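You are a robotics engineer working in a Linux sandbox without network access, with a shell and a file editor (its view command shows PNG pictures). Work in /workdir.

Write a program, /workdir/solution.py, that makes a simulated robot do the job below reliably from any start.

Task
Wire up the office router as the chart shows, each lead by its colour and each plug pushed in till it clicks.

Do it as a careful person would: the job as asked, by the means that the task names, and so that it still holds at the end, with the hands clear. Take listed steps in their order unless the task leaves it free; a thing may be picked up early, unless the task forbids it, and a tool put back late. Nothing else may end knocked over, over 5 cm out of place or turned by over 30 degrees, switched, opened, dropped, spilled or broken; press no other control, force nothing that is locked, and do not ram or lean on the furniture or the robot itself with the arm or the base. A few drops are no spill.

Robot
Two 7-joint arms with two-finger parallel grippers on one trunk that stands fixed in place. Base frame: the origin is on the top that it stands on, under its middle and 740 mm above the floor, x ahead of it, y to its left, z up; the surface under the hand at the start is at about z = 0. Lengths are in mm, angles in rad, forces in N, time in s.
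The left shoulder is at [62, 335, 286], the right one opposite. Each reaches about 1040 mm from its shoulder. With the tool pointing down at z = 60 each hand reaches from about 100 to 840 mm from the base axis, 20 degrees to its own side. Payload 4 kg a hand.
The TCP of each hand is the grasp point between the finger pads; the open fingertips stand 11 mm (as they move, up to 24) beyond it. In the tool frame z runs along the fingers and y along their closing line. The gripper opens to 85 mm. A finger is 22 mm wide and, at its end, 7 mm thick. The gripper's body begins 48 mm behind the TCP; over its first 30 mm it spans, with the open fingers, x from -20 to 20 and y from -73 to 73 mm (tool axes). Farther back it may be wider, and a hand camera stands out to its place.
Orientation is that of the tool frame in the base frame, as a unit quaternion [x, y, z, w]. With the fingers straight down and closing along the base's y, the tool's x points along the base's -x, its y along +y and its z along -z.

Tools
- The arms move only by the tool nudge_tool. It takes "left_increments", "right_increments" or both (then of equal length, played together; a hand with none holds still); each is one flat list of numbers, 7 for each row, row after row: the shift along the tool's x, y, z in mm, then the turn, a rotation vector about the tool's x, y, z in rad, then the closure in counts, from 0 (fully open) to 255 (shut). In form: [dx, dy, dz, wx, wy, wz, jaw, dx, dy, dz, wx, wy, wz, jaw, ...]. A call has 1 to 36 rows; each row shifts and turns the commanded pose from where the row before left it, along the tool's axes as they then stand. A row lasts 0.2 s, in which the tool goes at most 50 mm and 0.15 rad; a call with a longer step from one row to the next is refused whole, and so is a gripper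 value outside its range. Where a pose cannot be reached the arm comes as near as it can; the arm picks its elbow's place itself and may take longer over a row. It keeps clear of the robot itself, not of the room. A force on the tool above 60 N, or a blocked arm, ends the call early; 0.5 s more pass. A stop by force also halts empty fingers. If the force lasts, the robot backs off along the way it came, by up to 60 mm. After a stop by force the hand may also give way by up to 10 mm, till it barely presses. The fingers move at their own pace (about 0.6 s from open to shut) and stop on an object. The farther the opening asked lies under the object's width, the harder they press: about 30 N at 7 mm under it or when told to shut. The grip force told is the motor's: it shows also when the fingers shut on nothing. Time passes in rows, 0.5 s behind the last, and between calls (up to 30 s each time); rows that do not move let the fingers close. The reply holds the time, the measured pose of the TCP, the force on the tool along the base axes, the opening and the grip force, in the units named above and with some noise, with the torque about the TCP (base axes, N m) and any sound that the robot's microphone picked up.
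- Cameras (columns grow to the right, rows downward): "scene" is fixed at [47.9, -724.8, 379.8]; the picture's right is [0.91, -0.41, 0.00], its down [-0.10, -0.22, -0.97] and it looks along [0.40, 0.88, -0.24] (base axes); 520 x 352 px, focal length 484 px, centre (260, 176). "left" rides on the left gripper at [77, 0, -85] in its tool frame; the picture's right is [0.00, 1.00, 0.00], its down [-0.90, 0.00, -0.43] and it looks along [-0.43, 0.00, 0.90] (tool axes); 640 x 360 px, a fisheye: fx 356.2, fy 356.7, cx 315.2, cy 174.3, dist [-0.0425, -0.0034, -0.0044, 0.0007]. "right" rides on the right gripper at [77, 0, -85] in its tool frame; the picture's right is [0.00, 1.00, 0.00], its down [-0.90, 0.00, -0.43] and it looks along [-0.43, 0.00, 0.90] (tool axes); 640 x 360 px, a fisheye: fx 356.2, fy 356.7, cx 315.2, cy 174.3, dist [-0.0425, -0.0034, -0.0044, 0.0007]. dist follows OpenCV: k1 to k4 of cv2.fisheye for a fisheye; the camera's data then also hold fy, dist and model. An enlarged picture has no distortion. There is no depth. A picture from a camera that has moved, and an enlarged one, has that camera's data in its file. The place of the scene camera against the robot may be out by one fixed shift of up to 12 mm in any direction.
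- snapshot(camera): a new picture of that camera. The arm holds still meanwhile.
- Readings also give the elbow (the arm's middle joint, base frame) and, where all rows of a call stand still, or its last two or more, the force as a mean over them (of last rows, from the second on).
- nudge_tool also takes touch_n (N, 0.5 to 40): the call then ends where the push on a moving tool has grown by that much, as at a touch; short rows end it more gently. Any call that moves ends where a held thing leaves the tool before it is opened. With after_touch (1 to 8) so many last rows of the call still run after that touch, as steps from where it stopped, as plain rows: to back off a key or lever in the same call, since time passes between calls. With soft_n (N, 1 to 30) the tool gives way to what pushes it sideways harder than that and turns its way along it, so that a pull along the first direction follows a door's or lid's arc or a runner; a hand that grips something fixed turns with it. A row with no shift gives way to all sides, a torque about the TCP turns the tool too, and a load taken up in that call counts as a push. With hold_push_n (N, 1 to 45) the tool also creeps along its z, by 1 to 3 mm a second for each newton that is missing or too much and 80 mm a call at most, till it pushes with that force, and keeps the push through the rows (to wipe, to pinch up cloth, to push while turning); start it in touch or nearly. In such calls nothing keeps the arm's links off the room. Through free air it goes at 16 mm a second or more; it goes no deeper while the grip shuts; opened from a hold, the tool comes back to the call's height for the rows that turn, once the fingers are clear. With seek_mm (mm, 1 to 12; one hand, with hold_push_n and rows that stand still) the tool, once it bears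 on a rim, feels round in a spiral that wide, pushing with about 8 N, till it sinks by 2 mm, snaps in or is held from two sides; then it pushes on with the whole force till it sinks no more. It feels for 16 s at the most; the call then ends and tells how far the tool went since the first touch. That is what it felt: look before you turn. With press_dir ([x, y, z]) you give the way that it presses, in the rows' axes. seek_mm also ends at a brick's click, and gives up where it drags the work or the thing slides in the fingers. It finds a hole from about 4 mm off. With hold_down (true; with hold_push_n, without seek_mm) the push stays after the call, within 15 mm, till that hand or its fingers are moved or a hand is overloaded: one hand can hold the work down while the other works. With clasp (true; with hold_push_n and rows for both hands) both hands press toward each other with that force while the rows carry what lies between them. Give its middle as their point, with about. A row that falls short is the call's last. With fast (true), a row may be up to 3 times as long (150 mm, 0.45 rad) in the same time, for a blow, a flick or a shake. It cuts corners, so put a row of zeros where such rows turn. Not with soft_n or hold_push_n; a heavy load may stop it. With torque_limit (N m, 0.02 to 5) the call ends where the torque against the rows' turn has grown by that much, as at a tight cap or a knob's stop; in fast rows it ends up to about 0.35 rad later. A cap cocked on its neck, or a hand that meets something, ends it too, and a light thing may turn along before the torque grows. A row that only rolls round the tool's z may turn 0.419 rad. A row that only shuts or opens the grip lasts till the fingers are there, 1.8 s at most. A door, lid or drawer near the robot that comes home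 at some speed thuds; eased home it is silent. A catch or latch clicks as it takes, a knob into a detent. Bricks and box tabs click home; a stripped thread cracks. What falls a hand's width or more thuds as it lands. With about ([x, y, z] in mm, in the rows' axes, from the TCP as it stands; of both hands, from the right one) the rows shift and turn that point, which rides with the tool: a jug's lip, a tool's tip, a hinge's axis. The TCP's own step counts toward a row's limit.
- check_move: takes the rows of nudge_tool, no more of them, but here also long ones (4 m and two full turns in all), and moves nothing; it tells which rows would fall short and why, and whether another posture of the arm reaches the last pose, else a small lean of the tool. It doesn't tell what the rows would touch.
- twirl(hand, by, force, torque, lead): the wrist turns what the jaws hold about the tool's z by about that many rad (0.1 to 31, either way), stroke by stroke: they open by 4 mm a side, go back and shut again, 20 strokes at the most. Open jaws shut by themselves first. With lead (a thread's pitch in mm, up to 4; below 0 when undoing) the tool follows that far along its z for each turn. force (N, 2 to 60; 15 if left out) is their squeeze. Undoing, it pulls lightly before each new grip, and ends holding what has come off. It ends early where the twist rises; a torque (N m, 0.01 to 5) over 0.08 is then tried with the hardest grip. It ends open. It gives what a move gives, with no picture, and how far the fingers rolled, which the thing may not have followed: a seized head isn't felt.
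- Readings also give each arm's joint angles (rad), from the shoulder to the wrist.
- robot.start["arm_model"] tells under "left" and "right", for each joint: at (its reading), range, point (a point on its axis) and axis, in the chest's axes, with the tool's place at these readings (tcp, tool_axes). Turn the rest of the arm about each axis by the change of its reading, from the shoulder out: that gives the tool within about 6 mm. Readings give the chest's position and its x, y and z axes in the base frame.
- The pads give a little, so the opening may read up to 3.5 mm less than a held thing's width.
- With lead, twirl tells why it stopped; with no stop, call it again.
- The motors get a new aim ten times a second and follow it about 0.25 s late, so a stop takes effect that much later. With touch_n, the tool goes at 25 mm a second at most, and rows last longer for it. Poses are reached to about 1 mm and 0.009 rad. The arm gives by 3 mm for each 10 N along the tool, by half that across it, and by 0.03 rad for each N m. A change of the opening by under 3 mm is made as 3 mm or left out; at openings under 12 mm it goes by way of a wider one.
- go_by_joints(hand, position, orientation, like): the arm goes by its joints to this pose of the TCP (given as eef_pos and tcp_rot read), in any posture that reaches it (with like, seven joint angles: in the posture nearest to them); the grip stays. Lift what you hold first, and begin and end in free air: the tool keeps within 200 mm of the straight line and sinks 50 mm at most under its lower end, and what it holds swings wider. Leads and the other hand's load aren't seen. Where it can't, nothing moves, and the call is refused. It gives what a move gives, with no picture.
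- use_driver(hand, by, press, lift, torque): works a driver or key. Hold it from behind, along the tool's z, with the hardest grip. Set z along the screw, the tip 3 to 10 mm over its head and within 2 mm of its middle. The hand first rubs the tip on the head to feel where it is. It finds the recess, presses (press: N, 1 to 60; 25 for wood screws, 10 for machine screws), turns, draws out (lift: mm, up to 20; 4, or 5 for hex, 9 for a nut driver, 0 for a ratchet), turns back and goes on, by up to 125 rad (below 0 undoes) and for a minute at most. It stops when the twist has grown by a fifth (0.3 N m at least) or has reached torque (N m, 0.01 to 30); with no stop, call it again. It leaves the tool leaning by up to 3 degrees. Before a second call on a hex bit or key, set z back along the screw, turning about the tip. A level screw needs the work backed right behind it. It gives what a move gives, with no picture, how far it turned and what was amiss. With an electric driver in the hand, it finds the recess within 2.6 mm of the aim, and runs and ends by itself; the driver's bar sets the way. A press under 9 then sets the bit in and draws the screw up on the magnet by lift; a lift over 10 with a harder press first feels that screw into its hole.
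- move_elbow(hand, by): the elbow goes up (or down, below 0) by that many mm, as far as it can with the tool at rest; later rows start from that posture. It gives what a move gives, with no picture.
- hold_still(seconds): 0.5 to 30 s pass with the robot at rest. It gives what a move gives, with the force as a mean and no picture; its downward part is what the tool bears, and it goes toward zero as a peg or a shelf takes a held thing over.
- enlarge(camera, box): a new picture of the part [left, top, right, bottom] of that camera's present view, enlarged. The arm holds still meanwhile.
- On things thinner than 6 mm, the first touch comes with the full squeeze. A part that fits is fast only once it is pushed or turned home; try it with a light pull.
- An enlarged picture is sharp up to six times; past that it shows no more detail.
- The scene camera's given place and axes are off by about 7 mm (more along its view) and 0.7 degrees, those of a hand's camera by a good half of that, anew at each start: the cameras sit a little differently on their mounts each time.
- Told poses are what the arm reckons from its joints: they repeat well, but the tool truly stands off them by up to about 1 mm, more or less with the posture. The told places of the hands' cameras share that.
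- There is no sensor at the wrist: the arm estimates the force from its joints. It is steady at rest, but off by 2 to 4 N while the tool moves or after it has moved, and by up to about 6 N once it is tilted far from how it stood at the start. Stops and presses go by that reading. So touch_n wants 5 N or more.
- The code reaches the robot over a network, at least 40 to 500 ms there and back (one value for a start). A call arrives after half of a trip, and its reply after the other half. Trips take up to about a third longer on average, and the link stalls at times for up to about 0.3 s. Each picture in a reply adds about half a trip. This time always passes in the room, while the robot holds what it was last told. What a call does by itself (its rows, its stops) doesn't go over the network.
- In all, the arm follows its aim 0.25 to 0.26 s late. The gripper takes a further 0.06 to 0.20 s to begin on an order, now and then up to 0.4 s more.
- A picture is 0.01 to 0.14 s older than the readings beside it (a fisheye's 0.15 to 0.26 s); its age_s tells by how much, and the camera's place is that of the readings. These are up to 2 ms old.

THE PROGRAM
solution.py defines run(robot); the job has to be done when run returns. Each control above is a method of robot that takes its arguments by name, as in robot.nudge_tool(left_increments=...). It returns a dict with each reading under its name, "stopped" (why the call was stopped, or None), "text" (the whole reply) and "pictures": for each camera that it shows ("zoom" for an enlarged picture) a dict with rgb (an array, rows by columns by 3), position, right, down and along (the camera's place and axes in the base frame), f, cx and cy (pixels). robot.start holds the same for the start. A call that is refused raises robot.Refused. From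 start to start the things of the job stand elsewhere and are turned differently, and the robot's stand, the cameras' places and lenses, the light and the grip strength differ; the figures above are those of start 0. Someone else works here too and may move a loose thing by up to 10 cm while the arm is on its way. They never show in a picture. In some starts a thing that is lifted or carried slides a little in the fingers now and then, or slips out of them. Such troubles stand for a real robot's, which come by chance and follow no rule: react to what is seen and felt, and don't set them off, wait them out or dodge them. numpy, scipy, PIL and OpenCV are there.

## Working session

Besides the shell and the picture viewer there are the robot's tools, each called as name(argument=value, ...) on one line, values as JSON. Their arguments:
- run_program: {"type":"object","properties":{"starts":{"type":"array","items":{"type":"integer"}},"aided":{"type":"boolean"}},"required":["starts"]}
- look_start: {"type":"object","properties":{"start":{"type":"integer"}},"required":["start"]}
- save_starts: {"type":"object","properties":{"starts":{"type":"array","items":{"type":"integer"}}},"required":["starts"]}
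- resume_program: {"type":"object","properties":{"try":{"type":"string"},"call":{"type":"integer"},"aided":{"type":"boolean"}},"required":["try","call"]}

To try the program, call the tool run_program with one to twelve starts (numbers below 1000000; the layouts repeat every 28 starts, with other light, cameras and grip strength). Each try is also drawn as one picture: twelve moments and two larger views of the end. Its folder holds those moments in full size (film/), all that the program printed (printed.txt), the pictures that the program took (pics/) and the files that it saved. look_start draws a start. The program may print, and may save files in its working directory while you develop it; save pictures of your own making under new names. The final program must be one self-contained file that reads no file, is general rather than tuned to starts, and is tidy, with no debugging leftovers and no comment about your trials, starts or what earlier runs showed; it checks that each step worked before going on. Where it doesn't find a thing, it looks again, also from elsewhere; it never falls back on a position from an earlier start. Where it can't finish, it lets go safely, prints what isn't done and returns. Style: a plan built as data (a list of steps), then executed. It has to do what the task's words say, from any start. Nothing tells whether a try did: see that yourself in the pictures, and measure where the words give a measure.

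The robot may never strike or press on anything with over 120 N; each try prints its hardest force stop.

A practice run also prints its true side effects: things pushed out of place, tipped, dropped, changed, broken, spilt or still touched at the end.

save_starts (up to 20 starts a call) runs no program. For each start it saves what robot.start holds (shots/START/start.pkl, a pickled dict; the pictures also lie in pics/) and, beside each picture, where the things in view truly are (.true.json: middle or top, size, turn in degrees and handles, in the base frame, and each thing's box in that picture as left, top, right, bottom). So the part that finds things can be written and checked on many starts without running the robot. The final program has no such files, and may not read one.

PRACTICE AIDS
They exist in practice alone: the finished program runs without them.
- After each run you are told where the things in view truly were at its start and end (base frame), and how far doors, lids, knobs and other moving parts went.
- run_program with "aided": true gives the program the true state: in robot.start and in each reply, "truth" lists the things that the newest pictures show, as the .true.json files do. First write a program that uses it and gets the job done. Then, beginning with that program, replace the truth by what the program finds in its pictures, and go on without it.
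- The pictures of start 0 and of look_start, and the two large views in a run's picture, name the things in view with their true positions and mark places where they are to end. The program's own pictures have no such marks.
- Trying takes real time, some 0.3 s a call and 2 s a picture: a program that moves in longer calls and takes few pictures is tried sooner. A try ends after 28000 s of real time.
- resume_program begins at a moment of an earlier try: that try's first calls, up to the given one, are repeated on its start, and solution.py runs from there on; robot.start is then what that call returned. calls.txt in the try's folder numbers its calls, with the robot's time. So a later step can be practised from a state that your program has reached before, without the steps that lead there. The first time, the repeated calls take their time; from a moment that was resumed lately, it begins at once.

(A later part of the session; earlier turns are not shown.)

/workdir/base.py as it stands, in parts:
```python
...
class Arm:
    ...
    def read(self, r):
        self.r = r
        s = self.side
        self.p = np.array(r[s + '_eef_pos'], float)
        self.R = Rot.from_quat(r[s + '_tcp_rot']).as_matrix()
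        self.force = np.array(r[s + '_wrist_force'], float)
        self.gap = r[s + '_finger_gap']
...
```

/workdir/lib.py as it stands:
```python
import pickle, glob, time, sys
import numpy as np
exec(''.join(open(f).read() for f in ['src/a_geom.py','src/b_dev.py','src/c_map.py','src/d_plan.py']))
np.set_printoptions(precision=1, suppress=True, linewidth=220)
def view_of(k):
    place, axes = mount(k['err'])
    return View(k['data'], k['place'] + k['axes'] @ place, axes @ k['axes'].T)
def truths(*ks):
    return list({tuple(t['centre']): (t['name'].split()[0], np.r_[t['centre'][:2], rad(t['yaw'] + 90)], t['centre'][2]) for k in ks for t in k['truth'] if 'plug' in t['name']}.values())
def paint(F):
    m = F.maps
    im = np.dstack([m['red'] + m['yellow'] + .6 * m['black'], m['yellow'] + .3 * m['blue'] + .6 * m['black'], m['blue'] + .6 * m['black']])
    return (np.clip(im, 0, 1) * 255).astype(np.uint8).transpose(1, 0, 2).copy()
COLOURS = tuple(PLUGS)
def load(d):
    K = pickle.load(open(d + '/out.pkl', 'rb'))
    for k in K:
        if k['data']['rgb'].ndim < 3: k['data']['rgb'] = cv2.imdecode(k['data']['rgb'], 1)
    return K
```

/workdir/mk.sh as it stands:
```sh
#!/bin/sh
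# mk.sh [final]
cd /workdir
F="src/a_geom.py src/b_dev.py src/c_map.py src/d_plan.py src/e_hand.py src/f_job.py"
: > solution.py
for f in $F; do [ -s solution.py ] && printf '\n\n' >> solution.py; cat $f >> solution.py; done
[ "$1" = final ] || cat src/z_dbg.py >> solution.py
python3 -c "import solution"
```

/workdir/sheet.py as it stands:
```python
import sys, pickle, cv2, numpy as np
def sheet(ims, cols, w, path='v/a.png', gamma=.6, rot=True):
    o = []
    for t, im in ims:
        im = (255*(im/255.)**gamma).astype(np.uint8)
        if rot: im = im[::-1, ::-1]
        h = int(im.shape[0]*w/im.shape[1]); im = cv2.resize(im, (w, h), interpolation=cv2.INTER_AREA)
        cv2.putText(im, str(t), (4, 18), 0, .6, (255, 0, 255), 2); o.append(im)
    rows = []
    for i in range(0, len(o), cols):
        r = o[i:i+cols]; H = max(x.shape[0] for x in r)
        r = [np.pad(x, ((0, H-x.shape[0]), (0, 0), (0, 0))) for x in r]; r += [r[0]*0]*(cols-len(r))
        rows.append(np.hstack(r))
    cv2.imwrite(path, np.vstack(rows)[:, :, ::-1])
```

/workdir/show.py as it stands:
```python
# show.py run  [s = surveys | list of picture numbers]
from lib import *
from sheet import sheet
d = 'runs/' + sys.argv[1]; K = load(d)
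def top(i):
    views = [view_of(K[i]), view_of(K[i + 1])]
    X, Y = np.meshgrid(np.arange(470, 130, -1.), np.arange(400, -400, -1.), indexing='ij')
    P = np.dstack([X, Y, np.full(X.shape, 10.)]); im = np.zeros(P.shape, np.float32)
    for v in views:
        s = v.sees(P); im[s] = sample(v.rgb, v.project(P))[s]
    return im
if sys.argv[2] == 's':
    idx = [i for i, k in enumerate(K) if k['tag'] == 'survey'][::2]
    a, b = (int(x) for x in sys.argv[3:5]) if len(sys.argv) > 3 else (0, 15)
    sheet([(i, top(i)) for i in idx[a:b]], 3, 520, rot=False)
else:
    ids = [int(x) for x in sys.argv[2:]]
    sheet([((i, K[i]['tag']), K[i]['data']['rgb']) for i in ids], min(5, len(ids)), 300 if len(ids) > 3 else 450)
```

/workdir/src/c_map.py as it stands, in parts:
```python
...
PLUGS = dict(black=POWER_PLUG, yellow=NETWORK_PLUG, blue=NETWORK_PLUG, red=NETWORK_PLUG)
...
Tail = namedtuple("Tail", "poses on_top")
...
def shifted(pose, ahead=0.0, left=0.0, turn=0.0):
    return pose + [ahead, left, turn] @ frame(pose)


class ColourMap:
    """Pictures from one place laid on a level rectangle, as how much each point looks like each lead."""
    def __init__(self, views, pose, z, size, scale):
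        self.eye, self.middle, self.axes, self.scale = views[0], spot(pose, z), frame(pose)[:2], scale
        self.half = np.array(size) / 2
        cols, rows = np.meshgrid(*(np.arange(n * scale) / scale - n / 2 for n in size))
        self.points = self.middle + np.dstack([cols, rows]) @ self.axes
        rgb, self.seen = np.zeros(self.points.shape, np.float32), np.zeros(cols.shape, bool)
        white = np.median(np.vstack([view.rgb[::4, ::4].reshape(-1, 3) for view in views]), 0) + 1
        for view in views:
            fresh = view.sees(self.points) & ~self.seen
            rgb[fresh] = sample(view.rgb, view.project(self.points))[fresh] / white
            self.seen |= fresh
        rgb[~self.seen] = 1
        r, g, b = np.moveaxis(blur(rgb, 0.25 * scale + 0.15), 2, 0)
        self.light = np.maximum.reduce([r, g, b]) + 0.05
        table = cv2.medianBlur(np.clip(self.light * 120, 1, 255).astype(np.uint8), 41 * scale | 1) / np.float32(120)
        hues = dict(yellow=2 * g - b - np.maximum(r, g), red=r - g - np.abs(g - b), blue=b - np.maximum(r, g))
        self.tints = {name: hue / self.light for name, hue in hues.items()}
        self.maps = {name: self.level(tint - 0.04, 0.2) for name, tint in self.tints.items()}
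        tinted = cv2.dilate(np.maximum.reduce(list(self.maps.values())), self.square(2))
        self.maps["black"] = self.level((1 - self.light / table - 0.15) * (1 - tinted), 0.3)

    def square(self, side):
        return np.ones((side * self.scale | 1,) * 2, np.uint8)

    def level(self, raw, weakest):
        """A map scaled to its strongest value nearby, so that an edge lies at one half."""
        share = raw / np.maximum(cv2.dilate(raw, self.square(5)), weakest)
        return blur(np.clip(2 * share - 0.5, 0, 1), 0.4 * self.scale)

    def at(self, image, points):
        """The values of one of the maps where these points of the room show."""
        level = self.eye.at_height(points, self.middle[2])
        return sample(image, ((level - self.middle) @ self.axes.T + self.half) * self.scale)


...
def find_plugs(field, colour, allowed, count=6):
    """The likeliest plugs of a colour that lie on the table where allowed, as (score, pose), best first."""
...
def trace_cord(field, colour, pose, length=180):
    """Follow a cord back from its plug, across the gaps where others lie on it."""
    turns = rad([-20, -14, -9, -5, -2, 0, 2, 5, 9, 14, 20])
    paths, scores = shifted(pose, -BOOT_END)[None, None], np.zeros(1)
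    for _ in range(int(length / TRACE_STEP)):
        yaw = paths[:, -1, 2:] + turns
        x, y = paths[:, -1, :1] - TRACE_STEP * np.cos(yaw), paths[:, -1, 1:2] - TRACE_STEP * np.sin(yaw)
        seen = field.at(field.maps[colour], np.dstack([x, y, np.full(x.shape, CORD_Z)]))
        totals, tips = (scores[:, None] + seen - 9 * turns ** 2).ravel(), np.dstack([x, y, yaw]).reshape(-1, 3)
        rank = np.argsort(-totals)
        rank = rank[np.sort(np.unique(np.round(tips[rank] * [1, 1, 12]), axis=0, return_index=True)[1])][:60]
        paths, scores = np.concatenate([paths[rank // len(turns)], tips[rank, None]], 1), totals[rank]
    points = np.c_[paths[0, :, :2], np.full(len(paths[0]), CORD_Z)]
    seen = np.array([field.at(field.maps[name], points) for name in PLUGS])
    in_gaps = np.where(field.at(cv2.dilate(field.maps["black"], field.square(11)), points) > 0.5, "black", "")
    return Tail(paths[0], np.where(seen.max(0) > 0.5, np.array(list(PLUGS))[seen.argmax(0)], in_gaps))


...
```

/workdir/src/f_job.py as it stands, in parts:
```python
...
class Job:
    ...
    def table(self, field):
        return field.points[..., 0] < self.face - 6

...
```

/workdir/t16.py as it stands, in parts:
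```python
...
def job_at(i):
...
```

View /workdir/v/b1.png

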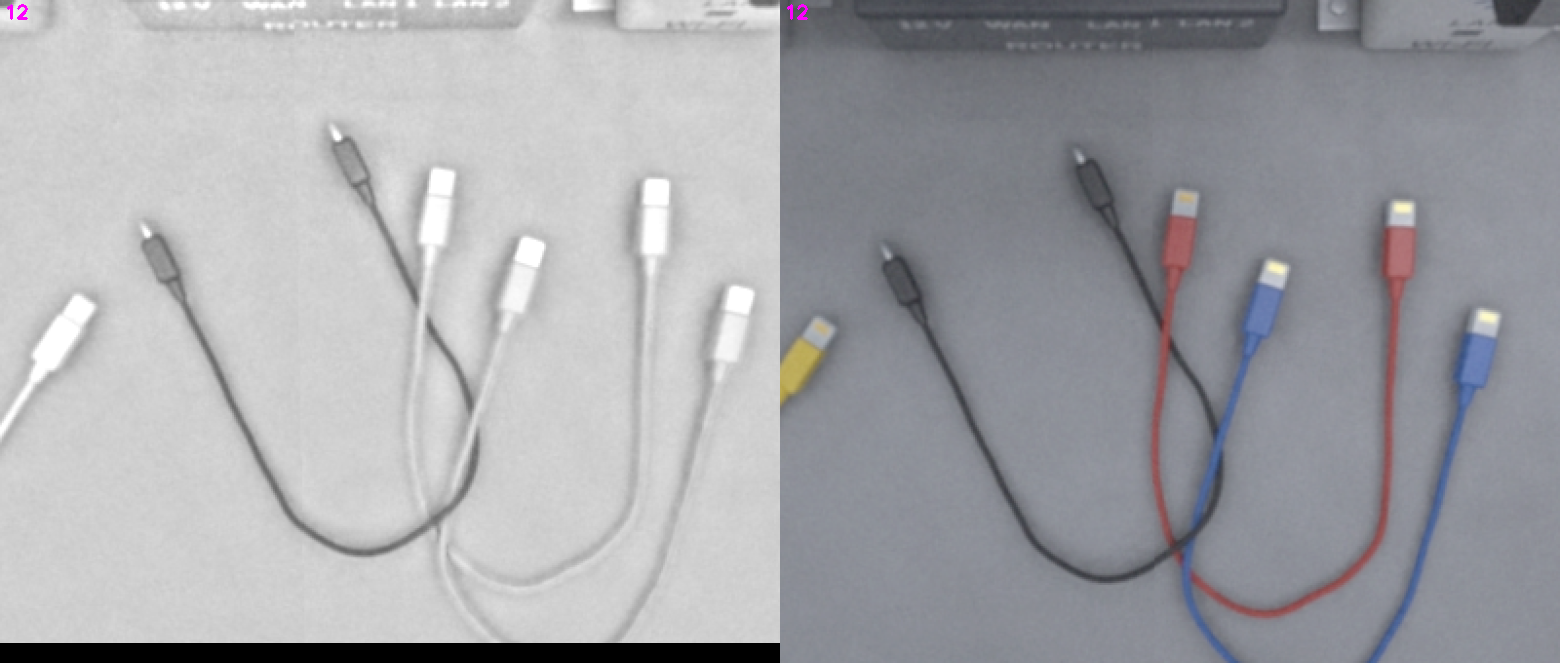

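```bash
cd /workdir && python3 - <<'E'
s = open('src/c_map.py').read()
s = s.replace('''    in_gaps = np.where(field.at(cv2.dilate(field.maps["black"], field.square(11)), points) > 0.5, "black", "")
    return Tail(paths[0], np.where(seen.max(0) > 0.5, np.array(list(PLUGS))[seen.argmax(0)], in_gaps))
''', '''    on_top = np.where(seen.max(0) > 0.5, np.array(list(PLUGS))[seen.argmax(0)], "")
    return Tail(paths[0], np.where(field.at(field.shade, points) < 0.68, "black", on_top))
''')
s = s.replace('''        hues = dict(''', '''        self.shade = self.light / table
        hues = dict(''')
s = s.replace('''        self.maps["black"] = self.level((1 - self.light / table - 0.15) * (1 - tinted), 0.3)''', '''        self.maps["black"] = self.level((0.85 - self.shade) * (1 - tinted * (self.shade > 0.55)), 0.3)''')
open('src/c_map.py', 'w').write(s)
E
./mk.sh; python3 t16.py 016_start68 12 31;  python3 t16.py 015_start37 12 29
cat > t18.py <<'E'
# plug finder over all surveys of some runs: misses and false finds
import sys, glob, importlib
import t16
from t16 import *
from lib import truths
tot = Counter()
for d in sorted(sum((glob.glob('runs/' + a) for a in sys.argv[2:]), [])):
    t16.K[:] = load(d); K = t16.K
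    idx = [i for i, k in enumerate(K) if k['tag'] == 'survey'][::2]
    for i in idx[:14]:
        if abs(K[i]['place'][0] - 357) > 5: continue
        job = job_at(i); sides = [f[1] for f in job.fronts.values()]
        field = ColourMap([view_of(K[i]), view_of(K[i + 1])], (job.face - 150, (min(sides) + max(sides)) / 2, 0), 10, (330, int(np.ptp(sides)) + 340), 1)
        T = [t for t in truths(K[i], K[i + 1]) if t[2] < 25]
        for c in ['black']:
            F = [(s, p) for s, p in find_plugs(field, c, job.table(field)) if s > 0.55 and shifted(p, 14)[0] < job.face - 2]
            for n, p, z in T:
                if n == c:
                    tot['true'] += 1
                    if not any(np.hypot(*(p - q)[:2]) < 8 for s, q in F): tot['miss'] += 1; print('miss', d, i, c, p)
            for s, q in F:
                if not any(n == c and np.hypot(*(p - q)[:2]) < 8 for n, p, z in T): tot['false'] += 1; print('false', d, i, c, round(s, 2), q)
print(tot)
E
python3 t18.py 016_start68 '016_*' '014_*' | tail -20
```

```text
12 3.9s on: ['black1<blue0 0.8', 'black1<red0 1.0', 'blue0<black1 1.0', 'red0<black1 0.7', 'red0<blue0 0.6']
    yellow0@317 yellow1@165 black0 red1@-130 blue1@-210 red1 black1 blue0@-145 red0 yellow1 yellow0 blue0 blue1
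31 1.5s on: ['blue0<black1 1.0', 'red0<black1 1.0', 'red0<blue0 1.0']
    red1@-110 blue1 blue0 red0 red1 yellow1
12 4.9s on: ['red0<black1 1.0']
    blue0@-105 blue1 yellow0@317 black0 black1@108 blue0 red1@-110 red0 red1 black1 yellow1 yellow0
29 2.6s on: ['black1<red0 1.0', 'yellow1<black0 1.0']
    yellow0@317 black0 black1 blue0 blue1 red1 yellow1 yellow0
Counter({'true': 90})
```

```bash
cd /workdir && sed -i 's/for i in idx\[:14\]:/for i in idx[:40]:/' t18.py
```

```text
(no output)
```

run_program(starts=[64,93,95,96,74,75,76], aided=true)

```text
start 64: the program ran to its end; ended at 695 s after 545 calls; force stops 0; side effects: none; picture: runs/017_start64/film.png
truly, at the start (base frame, mm): black lead middle [268.0, -72.0, 4.0]; black plug middle [383.0, -15.0, 7.0], turned -93.0 degrees; black plug middle [385.0, -125.0, 7.0], turned -89.0 degrees; yellow lead middle [281.0, 242.0, 3.0]; yellow plug middle [403.0, 284.0, 7.0], turned -96.0 degrees; yellow plug middle [391.0, 175.0, 7.0], turned -96.0 degrees; blue lead middle [197.0, -142.0, 3.0]; blue plug middle [309.0, -78.0, 7.0], turned -86.0 degrees; blue plug middle [319.0, -188.0, 7.0], turned -86.0 degrees; red lead middle [269.0, -108.0, 5.0]; red plug middle [385.0, -50.0, 7.0], turned -88.0 degrees; red plug middle [387.0, -160.0, 7.0], turned -88.0 degrees; chart middle [659.0, 86.0, 170.0], turned -90.0 degrees
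truly, at the end (base frame, mm): black lead middle [369.0, 107.0, 20.0]; black plug middle [431.0, 243.0, 36.0], turned -90.0 degrees; black plug middle [431.0, 88.0, 36.0], turned -90.0 degrees; yellow lead middle [372.0, 59.0, 27.0]; yellow plug middle [433.0, 197.0, 36.0], turned -90.0 degrees; yellow plug middle [433.0, 45.0, 36.0], turned -90.0 degrees; blue lead middle [321.0, -95.0, 18.0]; blue plug middle [433.0, -5.0, 36.0], turned -90.0 degrees; blue plug middle [433.0, -170.0, 36.0], turned -90.0 degrees; red lead middle [347.0, -138.0, 28.0]; red plug middle [433.0, -48.0, 36.0], turned -90.0 degrees; red plug middle [433.0, -290.0, 36.0], turned -90.0 degrees; volume knob middle [395.0, -556.0, 8.0], turned 0.0 degrees; divide keycap middle [338.0, -556.0, 6.0], turned -81.0 degrees; four keycap middle [416.0, -608.0, 6.0], turned -89.0 degrees; times keycap middle [364.0, -608.0, 6.0], turned -100.0 degrees
Setback: the black plug slid in the fingers.
Setback: the fingers hold a cord with the red plug.
Setback: the blue plug slid in the fingers.

start 93: the program ran to its end; ended at 699 s after 466 calls; force stops 0; side effects: none; picture: runs/017_start93/film.png
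truly, at the start (base frame, mm): black lead middle [300.0, 77.0, 4.0]; black plug middle [415.0, 133.0, 7.0], turned -89.0 degrees; black plug middle [417.0, 23.0, 7.0], turned -89.0 degrees; yellow lead middle [275.0, 283.0, 3.0]; yellow plug middle [405.0, 289.0, 7.0], turned -112.0 degrees; yellow plug middle [363.0, 187.0, 7.0], turned -112.0 degrees; blue lead middle [205.0, -261.0, 3.0]; blue plug middle [309.0, -183.0, 7.0], turned -78.0 degrees; blue plug middle [332.0, -290.0, 7.0], turned -78.0 degrees; red lead middle [234.0, -10.0, 3.0]; red plug middle [350.0, 49.0, 7.0], turned -88.0 degrees; red plug middle [353.0, -61.0, 7.0], turned -88.0 degrees; chart middle [677.0, 110.0, 170.0], turned -90.0 degrees
truly, at the end (base frame, mm): black lead middle [321.0, 153.0, 17.0]; black plug middle [431.0, 243.0, 36.0], turned -90.0 degrees; black plug middle [431.0, 88.0, 36.0], turned -90.0 degrees; yellow lead middle [320.0, 130.0, 19.0]; yellow plug middle [433.0, 197.0, 36.0], turned -90.0 degrees; yellow plug middle [433.0, 45.0, 36.0], turned -90.0 degrees; blue lead middle [321.0, -90.0, 17.0]; blue plug middle [433.0, -5.0, 36.0], turned -90.0 degrees; blue plug middle [433.0, -170.0, 36.0], turned -90.0 degrees; red lead middle [330.0, -168.0, 20.0]; red plug middle [433.0, -48.0, 36.0], turned -90.0 degrees; red plug middle [433.0, -290.0, 36.0], turned -90.0 degrees; volume knob middle [395.0, -556.0, 8.0], turned 0.0 degrees; divide keycap middle [338.0, -556.0, 6.0], turned -81.0 degrees; four keycap middle [416.0, -608.0, 6.0], turned -89.0 degrees; times keycap middle [364.0, -608.0, 6.0], turned -100.0 degrees

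start 95: the program ran to its end; ended at 648 s after 459 calls; force stops 0; side effects: none; picture: runs/017_start95/film.png
truly, at the start (base frame, mm): black lead middle [277.0, 145.0, 3.0]; black plug middle [402.0, 172.0, 7.0], turned -103.0 degrees; black plug middle [377.0, 65.0, 7.0], turned -103.0 degrees; yellow lead middle [165.0, 172.0, 3.0]; yellow plug middle [294.0, 180.0, 7.0], turned -111.0 degrees; yellow plug middle [253.0, 78.0, 7.0], turned -112.0 degrees; blue lead middle [179.0, -144.0, 3.0]; blue plug middle [289.0, -75.0, 7.0], turned -84.0 degrees; blue plug middle [302.0, -185.0, 7.0], turned -83.0 degrees; red lead middle [263.0, -33.0, 3.0]; red plug middle [378.0, 27.0, 7.0], turned -87.0 degrees; red plug middle [383.0, -82.0, 7.0], turned -87.0 degrees; chart middle [651.0, 64.0, 170.0], turned -90.0 degrees
truly, at the end (base frame, mm): black lead middle [319.0, 164.0, 18.0]; black plug middle [431.0, 243.0, 36.0], turned -90.0 degrees; black plug middle [431.0, 88.0, 36.0], turned -90.0 degrees; yellow lead middle [320.0, 127.0, 17.0]; yellow plug middle [433.0, 197.0, 36.0], turned -90.0 degrees; yellow plug middle [433.0, 45.0, 36.0], turned -90.0 degrees; blue lead middle [321.0, -90.0, 17.0]; blue plug middle [433.0, -5.0, 36.0], turned -90.0 degrees; blue plug middle [433.0, -170.0, 36.0], turned -90.0 degrees; red lead middle [330.0, -168.0, 20.0]; red plug middle [433.0, -48.0, 36.0], turned -90.0 degrees; red plug middle [433.0, -290.0, 36.0], turned -90.0 degrees; volume knob middle [395.0, -556.0, 8.0], turned 0.0 degrees; divide keycap middle [338.0, -556.0, 6.0], turned -81.0 degrees; four keycap middle [416.0, -608.0, 6.0], turned -89.0 degrees; times keycap middle [364.0, -608.0, 6.0], turned -100.0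 degrees

start 96: the program ran to its end; ended at 681 s after 505 calls; force stops 0; side effects: none; picture: runs/017_start96/film.png
truly, at the start (base frame, mm): black lead middle [247.0, 8.0, 5.0]; black plug middle [326.0, 108.0, 7.0], turned -63.0 degrees; black plug middle [375.0, 10.0, 7.0], turned -64.0 degrees; yellow lead middle [218.0, 271.0, 3.0]; yellow plug middle [346.0, 252.0, 7.0], turned -124.0 degrees; yellow plug middle [285.0, 160.0, 7.0], turned -124.0 degrees; blue lead middle [187.0, -100.0, 4.0]; blue plug middle [312.0, -76.0, 7.0], turned -108.0 degrees; blue plug middle [287.0, -185.0, 7.0], turned -104.0 degrees; red lead middle [228.0, -82.0, 3.0]; red plug middle [347.0, -34.0, 7.0], turned -99.0 degrees; red plug middle [342.0, -146.0, 7.0], turned -93.0 degrees; chart middle [660.0, 18.0, 170.0], turned -86.0 degrees
truly, at the end (base frame, mm): black lead middle [371.0, 102.0, 29.0]; black plug middle [431.0, 243.0, 36.0], turned -90.0 degrees; black plug middle [431.0, 88.0, 36.0], turned -90.0 degrees; yellow lead middle [319.0, 119.0, 18.0]; yellow plug middle [433.0, 197.0, 36.0], turned -90.0 degrees; yellow plug middle [433.0, 45.0, 36.0], turned -90.0 degrees; blue lead middle [331.0, -107.0, 16.0]; blue plug middle [433.0, -5.0, 36.0], turned -90.0 degrees; blue plug middle [433.0, -170.0, 36.0], turned -90.0 degrees; red lead middle [331.0, -159.0, 18.0]; red plug middle [433.0, -48.0, 36.0], turned -90.0 degrees; red plug middle [433.0, -290.0, 36.0], turned -90.0 degrees; volume knob middle [395.0, -556.0, 8.0], turned 0.0 degrees; divide keycap middle [338.0, -556.0, 6.0], turned -81.0 degrees; four keycap middle [416.0, -608.0, 6.0], turned -89.0 degrees; times keycap middle [364.0, -608.0, 6.0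], turned -100.0 degrees
Setback: the fingers met something on their way down.
Setback: the fingers met something on their way down.

start 74: the program ran to its end; ended at 633 s after 440 calls; force stops 0; side effects: none; picture: runs/017_start74/film.png
truly, at the start (base frame, mm): black lead middle [238.0, 23.0, 3.0]; black plug middle [334.0, 108.0, 7.0], turned -74.0 degrees; black plug middle [365.0, 3.0, 7.0], turned -74.0 degrees; yellow lead middle [270.0, 295.0, 3.0]; yellow plug middle [400.0, 290.0, 7.0], turned -117.0 degrees; yellow plug middle [349.0, 193.0, 7.0], turned -117.0 degrees; blue lead middle [276.0, -307.0, 3.0]; blue plug middle [360.0, -208.0, 7.0], turned -65.0 degrees; blue plug middle [406.0, -309.0, 7.0], turned -65.0 degrees; red lead middle [235.0, -143.0, 3.0]; red plug middle [329.0, -53.0, 7.0], turned -71.0 degrees; red plug middle [364.0, -157.0, 7.0], turned -71.0 degrees; chart middle [659.0, 29.0, 170.0], turned -88.0 degrees
truly, at the end (base frame, mm): black lead middle [321.0, 152.0, 16.0]; black plug middle [431.0, 243.0, 36.0], turned -90.0 degrees; black plug middle [431.0, 88.0, 36.0], turned -90.0 degrees; yellow lead middle [320.0, 130.0, 19.0]; yellow plug middle [433.0, 197.0, 36.0], turned -90.0 degrees; yellow plug middle [433.0, 45.0, 36.0], turned -90.0 degrees; blue lead middle [321.0, -90.0, 17.0]; blue plug middle [433.0, -5.0, 36.0], turned -90.0 degrees; blue plug middle [433.0, -170.0, 36.0], turned -90.0 degrees; red lead middle [330.0, -168.0, 20.0]; red plug middle [433.0, -48.0, 36.0], turned -90.0 degrees; red plug middle [433.0, -290.0, 36.0], turned -90.0 degrees; volume knob middle [395.0, -556.0, 8.0], turned 0.0 degrees; divide keycap middle [338.0, -556.0, 6.0], turned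 -81.0 degrees; four keycap middle [416.0, -608.0, 6.0], turned -89.0 degrees; times keycap middle [364.0, -608.0, 6.0], turned -100.0 degrees

start 75: the program ran to its end; ended at 609 s after 432 calls; force stops 0; side effects: none; picture: runs/017_start75/film.png
truly, at the start (base frame, mm): black lead middle [249.0, 36.0, 3.0]; black plug middle [362.0, 96.0, 7.0], turned -88.0 degrees; black plug middle [367.0, -14.0, 7.0], turned -87.0 degrees; yellow lead middle [163.0, 106.0, 4.0]; yellow plug middle [288.0, 137.0, 7.0], turned -101.0 degrees; yellow plug middle [268.0, 29.0, 7.0], turned -101.0 degrees; blue lead middle [192.0, -295.0, 3.0]; blue plug middle [278.0, -197.0, 7.0], turned -66.0 degrees; blue plug middle [322.0, -297.0, 7.0], turned -66.0 degrees; red lead middle [275.0, -41.0, 4.0]; red plug middle [377.0, 50.0, 7.0], turned -81.0 degrees; red plug middle [394.0, -58.0, 7.0], turned -81.0 degrees; chart middle [661.0, -3.0, 170.0], turned -95.0 degrees; volume knob middle [395.0, -556.0, 8.0], turned 0.0 degrees; divide keycap middle [338.0, -556.0, 6.0], turned -81.0 degrees; three keycap middle [286.0, -556.0, 6.0], turned -79.0 degrees
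truly, at the end (base frame, mm): black lead middle [320.0, 153.0, 19.0]; black plug middle [431.0, 243.0, 36.0], turned -90.0 degrees; black plug middle [431.0, 88.0, 36.0], turned -90.0 degrees; yellow lead middle [321.0, 133.0, 18.0]; yellow plug middle [433.0, 197.0, 36.0], turned -90.0 degrees; yellow plug middle [433.0, 45.0, 36.0], turned -90.0 degrees; blue lead middle [320.0, -86.0, 18.0]; blue plug middle [433.0, -5.0, 36.0], turned -90.0 degrees; blue plug middle [433.0, -170.0, 36.0], turned -90.0 degrees; red lead middle [331.0, -178.0, 18.0]; red plug middle [433.0, -48.0, 36.0], turned -90.0 degrees; red plug middle [433.0, -290.0, 36.0], turned -90.0 degrees; volume knob middle [395.0, -556.0, 8.0], turned 0.0 degrees; divide keycap middle [338.0, -556.0, 6.0], turned -81.0 degrees; four keycap middle [416.0, -608.0, 6.0], turned -89.0 degrees; times keycap middle [364.0, -608.0, 6.0], turned -100.0 degrees

start 76: the program ran to its end; ended at 661 s after 464 calls; force stops 0; side effects: none; picture: runs/017_start76/film.png
truly, at the start (base frame, mm): black lead middle [293.0, -44.0, 4.0]; black plug middle [386.0, 44.0, 7.0], turned -72.0 degrees; black plug middle [420.0, -60.0, 7.0], turned -72.0 degrees; yellow lead middle [279.0, 226.0, 3.0]; yellow plug middle [396.0, 282.0, 7.0], turned -89.0 degrees; yellow plug middle [398.0, 172.0, 7.0], turned -89.0 degrees; blue lead middle [167.0, -134.0, 3.0]; blue plug middle [295.0, -130.0, 7.0], turned -114.0 degrees; blue plug middle [254.0, -233.0, 7.0], turned -114.0 degrees; red lead middle [223.0, -49.0, 4.0]; red plug middle [312.0, 48.0, 7.0], turned -66.0 degrees; red plug middle [352.0, -54.0, 7.0], turned -70.0 degrees; chart middle [652.0, 28.0, 170.0], turned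 -89.0 degrees; volume knob middle [395.0, -556.0, 8.0], turned 0.0 degrees; divide keycap middle [338.0, -556.0, 6.0], turned -81.0 degrees
truly, at the end (base frame, mm): black lead middle [321.0, 153.0, 17.0]; black plug middle [431.0, 243.0, 36.0], turned -90.0 degrees; black plug middle [431.0, 88.0, 36.0], turned -90.0 degrees; yellow lead middle [321.0, 132.0, 18.0]; yellow plug middle [433.0, 197.0, 36.0], turned -90.0 degrees; yellow plug middle [433.0, 45.0, 36.0], turned -90.0 degrees; blue lead middle [323.0, -106.0, 18.0]; blue plug middle [433.0, -5.0, 36.0], turned -90.0 degrees; blue plug middle [433.0, -170.0, 36.0], turned -90.0 degrees; red lead middle [336.0, -151.0, 20.0]; red plug middle [433.0, -48.0, 36.0], turned -90.0 degrees; red plug middle [433.0, -290.0, 36.0], turned -90.0 degrees; volume knob middle [395.0, -556.0, 8.0], turned 0.0 degrees; divide keycap middle [338.0, -556.0, 6.0], turned -81.0 degrees; four keycap middle [416.0, -608.0, 6.0], turned -89.0 degrees; times keycap middle [364.0, -608.0, 6.0], turned -100.0 degrees
```

```bash
cd /workdir; python3 brief.py -a '017_start64' '017_start96' | grep -v '^press' | cut -c1-190; python3 show.py 017_start64 s 0 21
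```

```text
== runs/017_start64
13 carries 12 presses
pick_up [(yellow1 [392. 173.6 -6. ]->[432. 44.6] SEAT 0.00), (right t0 r0 o22)] #35 i(-0.23,0.00) i(-0.23,0.00) t snap
pick_up [(black0 [383.9 -16.9 -2.5]->[380.8 101.4] stage 0.16), (right t0 r0 o22)] #64 i(0.27,0.00)
pick_up [(black1 [ 386.8 -125.4 -14.4]->[381.5 -12.7] stage 0.18), (right t0 r0 o22)] #82 i(0.27,0.00)
pick_up [(yellow0 [405.4 278.6 32.1]->[431.5 195.5] SEAT 0.00), (right t13 r0 o22)] #100 i(-1.90,0.00) i(-1.90,0.00) t snap
pick_up [(black0 [377.4 97.5 20.1]->[430.5 241.5] SEAT 0.03), (right t0 r0 o22)] #130 i(-0.73,0.00) i(-0.73,0.00) t snap
pick_up [(black1 [407.5 -17.9 -18.1]->[430.8 87.6] SEAT 0.14), (right t0 r0 o22)] #160 i(-5.07,0.00) i(0.27,0.00) !! the black plug slid in the fingers
pick_up [(black1 [385. 85.2 14.6]->[430.8 87.6] SEAT 0.81), (right t0 r0 o22)] #181 i(-0.07,0.00) i(-0.07,0.00) t rock snap
pick_up [(red1 [ 352.6 -140.3 -40. ]->[ 430.9 -289.7] SEAT 0.00), (right t13 r0 o22)] #209 i(0.10,0.00) i(0.10,0.00) t rock snap
pick_up #239 [(red0 [381.7 83.3 49.1]->[ 383. -108.7] stage 3.30), (left t0 r0 o22)] i(0.43,0.18) !! the fingers hold a cord with the red plug
tug [(red0 [327.1 -23.3 85.5]->[ 318.6 -133. ] stage 3.30), (left t0 r0 o22)] #256 t
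pick_up [(red0 [342.9 43.8 68.6]->[432.6 -48.3] SEAT 3.30), (left t0 r0 o22)] #271 i(3.77,0.00) i(3.77,0.00) snap
pick_up [(blue0 [ 306.2 -122.7 -19.2]->[432.3 -5.4] SEAT 1.65), (right t0 r0 o22)] #326 i(1.77,0.00) i(2.10,0.00) t snap
pick_up [(blue1 [ 319.9 -189.3 -24.5]->[ 430.6 -170.5] SEAT 1.65), (right t13 r0 o22)] #356 i(1.10,0.00) i(-1.90,0.00) !! the blue plug slid in the fingers t
pick_up [(blue1 [ 387. -173.7 -8.3]->[ 430.6 -170.5] SEAT 0.37), (right t13 r0 o22)] #402 i(0.77,0.00) i(0.77,0.00) snap
== runs/017_start96
15 carries 8 presses
pick_up [(yellow0 [344.1 253.7 -33.3]->[382.5 317.3] stage 0.00), (right t24 r20 o31)] #35 i(3.10,0.00)
pick_up [(yellow1 [282.5 161.6 -32.8]->[383.1 165.4] stage 0.00), (right t0 r0 o22)] #53 i(0.43,0.00)
pick_up [(red1 [ 340.8 -146.1 -3.6]->[ 382.6 -128.1] stage 0.00), (right t0 r0 o22)] #71 i(0.43,0.00)
pick_up [(black0 [325.5 108.6 26.9]->[431.4 243.3] SEAT 0.00), (right t0 r0 o22)] #89 i(0.93,0.00) i(0.93,0.00) t snap
pick_up [(black1 [389.3 -5.6 -3.6]->[432.2 88.4] SEAT 0.83), (right t0 r0 o22)] #116 i(0.27,0.00) i(0.27,0.00) t snap
pick_up [(red1 [ 378.3 -126.6 -22.1]->[382.5 -88.1] stage 0.00), (right t0 r0 o22)] #146 i(0.43,0.00)
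pick_up [(blue1 [ 285.1 -182. -48.9]->[ 432.8 -168.5] SEAT 0.00), (right t13 r0 o22)] #164 i(0.77,0.00) i(1.10,0.00) t snap
pick_up [(red0 [398.9 82.4 5.3]->[382.9 -27.6] stage 3.30), (right t0 r0 o22)] #193 t !! the fingers met something on their way down
tug [(red0 [246. 54.4 26.7]->[154. 114.7] stage 3.30), (right t0 r0 o22)] #203
pick_up [(red1 [278.2 -26.5 -22.4]->[ 382.5 -108.1] stage 0.04), (right t0 r0 o22)] #218 i(0.77,0.00)
pick_up [(red0 [357.5 66.3 -14.9]->[432.9 -47.6] SEAT 3.30), (right t0 r0 o22)] #236 t !! the fingers met something on their way down
tug [(red0 [200.2 33.1 51.7]->[131.9 -53.2] stage 3.30), (right t0 r0 o30)] #246
pick_up [(blue0 [327.5 50.1 -15.2]->[432.9 -4.6] SEAT 1.65), (right t0 r0 o22)] #261 i(1.10,0.00) i(1.10,0.00) t snap
pick_up [(red0 [257.3 67.1 44.8]->[432.9 -47.6] SEAT 0.00), (right t0 r0 o22)] #288 i(0.43,0.00) i(0.10,0.00) snap
pick_up [(red1 [327.1 -90.5 19. ]->[ 433. -288.] SEAT 0.01), (right t13 r0 o22)] #313 i(-0.23,0.00) i(-0.23,0.00) t snap
pick_up [(yellow1 [382. 165.1 -2.1]->[433. 45.4] SEAT 1.65), (right t0 r0 o22)] #338 i(1.77,0.00) i(1.77,0.10) t snap
pick_up #364 [(yellow0 [383.8 309.8 45.7]->[432.2 197.3] SEAT 0.00), (left t0 r0 o22)] i(-0.23,0.00) i(-0.23,0.00) t snap
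```

View /workdir/v/a.png

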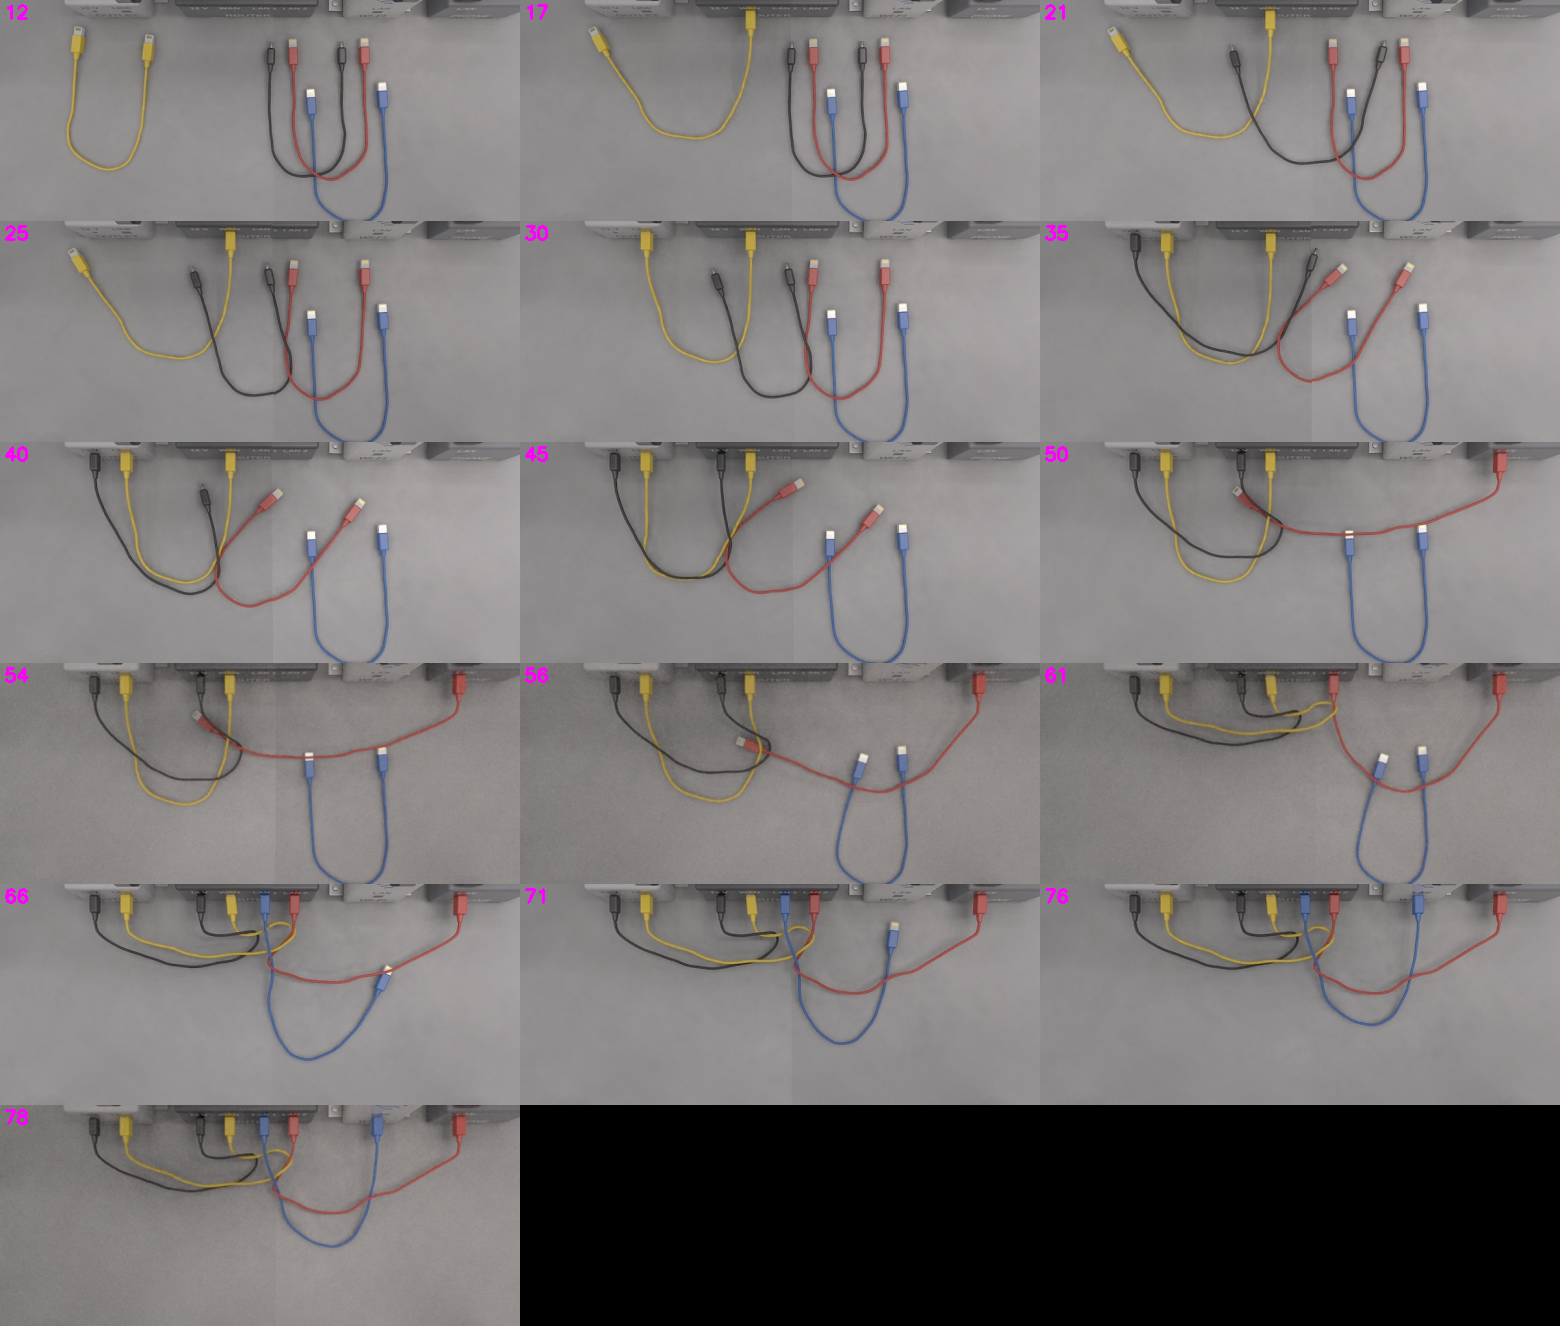

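```bash
cd /workdir; ls; wc -l src/*.py solution.py; cat mk.sh
```

```text
Z7.pkl
ba.py
base.py
brief.py
cal.py
exp1.py
exp2.py
geo.py
inhand.pkl
lib.py
mk.sh
mont.py
old
pecks.py
pics
runs
sheet.py
shots
show.py
solution.py
src
start0
t1.py
t10.py
t11.py
t12.py
t13.py
t14.py
t15.py
t16.py
t17.py
t18.py
t2.py
t3.py
t4.py
t5.py
t6.py
t7.py
t8.py
t9.py
v
xs.pkl
   129 src/a_geom.py
    94 src/b_dev.py
   160 src/c_map.py
   181 src/d_plan.py
   135 src/e_hand.py
   387 src/f_job.py
    59 src/z_dbg.py
  1155 solution.py
  2300 total
#!/bin/sh
# mk.sh [final]
cd /workdir
F="src/a_geom.py src/b_dev.py src/c_map.py src/d_plan.py src/e_hand.py src/f_job.py"
: > solution.py
for f in $F; do [ -s solution.py ] && printf '\n\n' >> solution.py; cat $f >> solution.py; done
[ "$1" = final ] || cat src/z_dbg.py >> solution.py
python3 -c "import solution"
```

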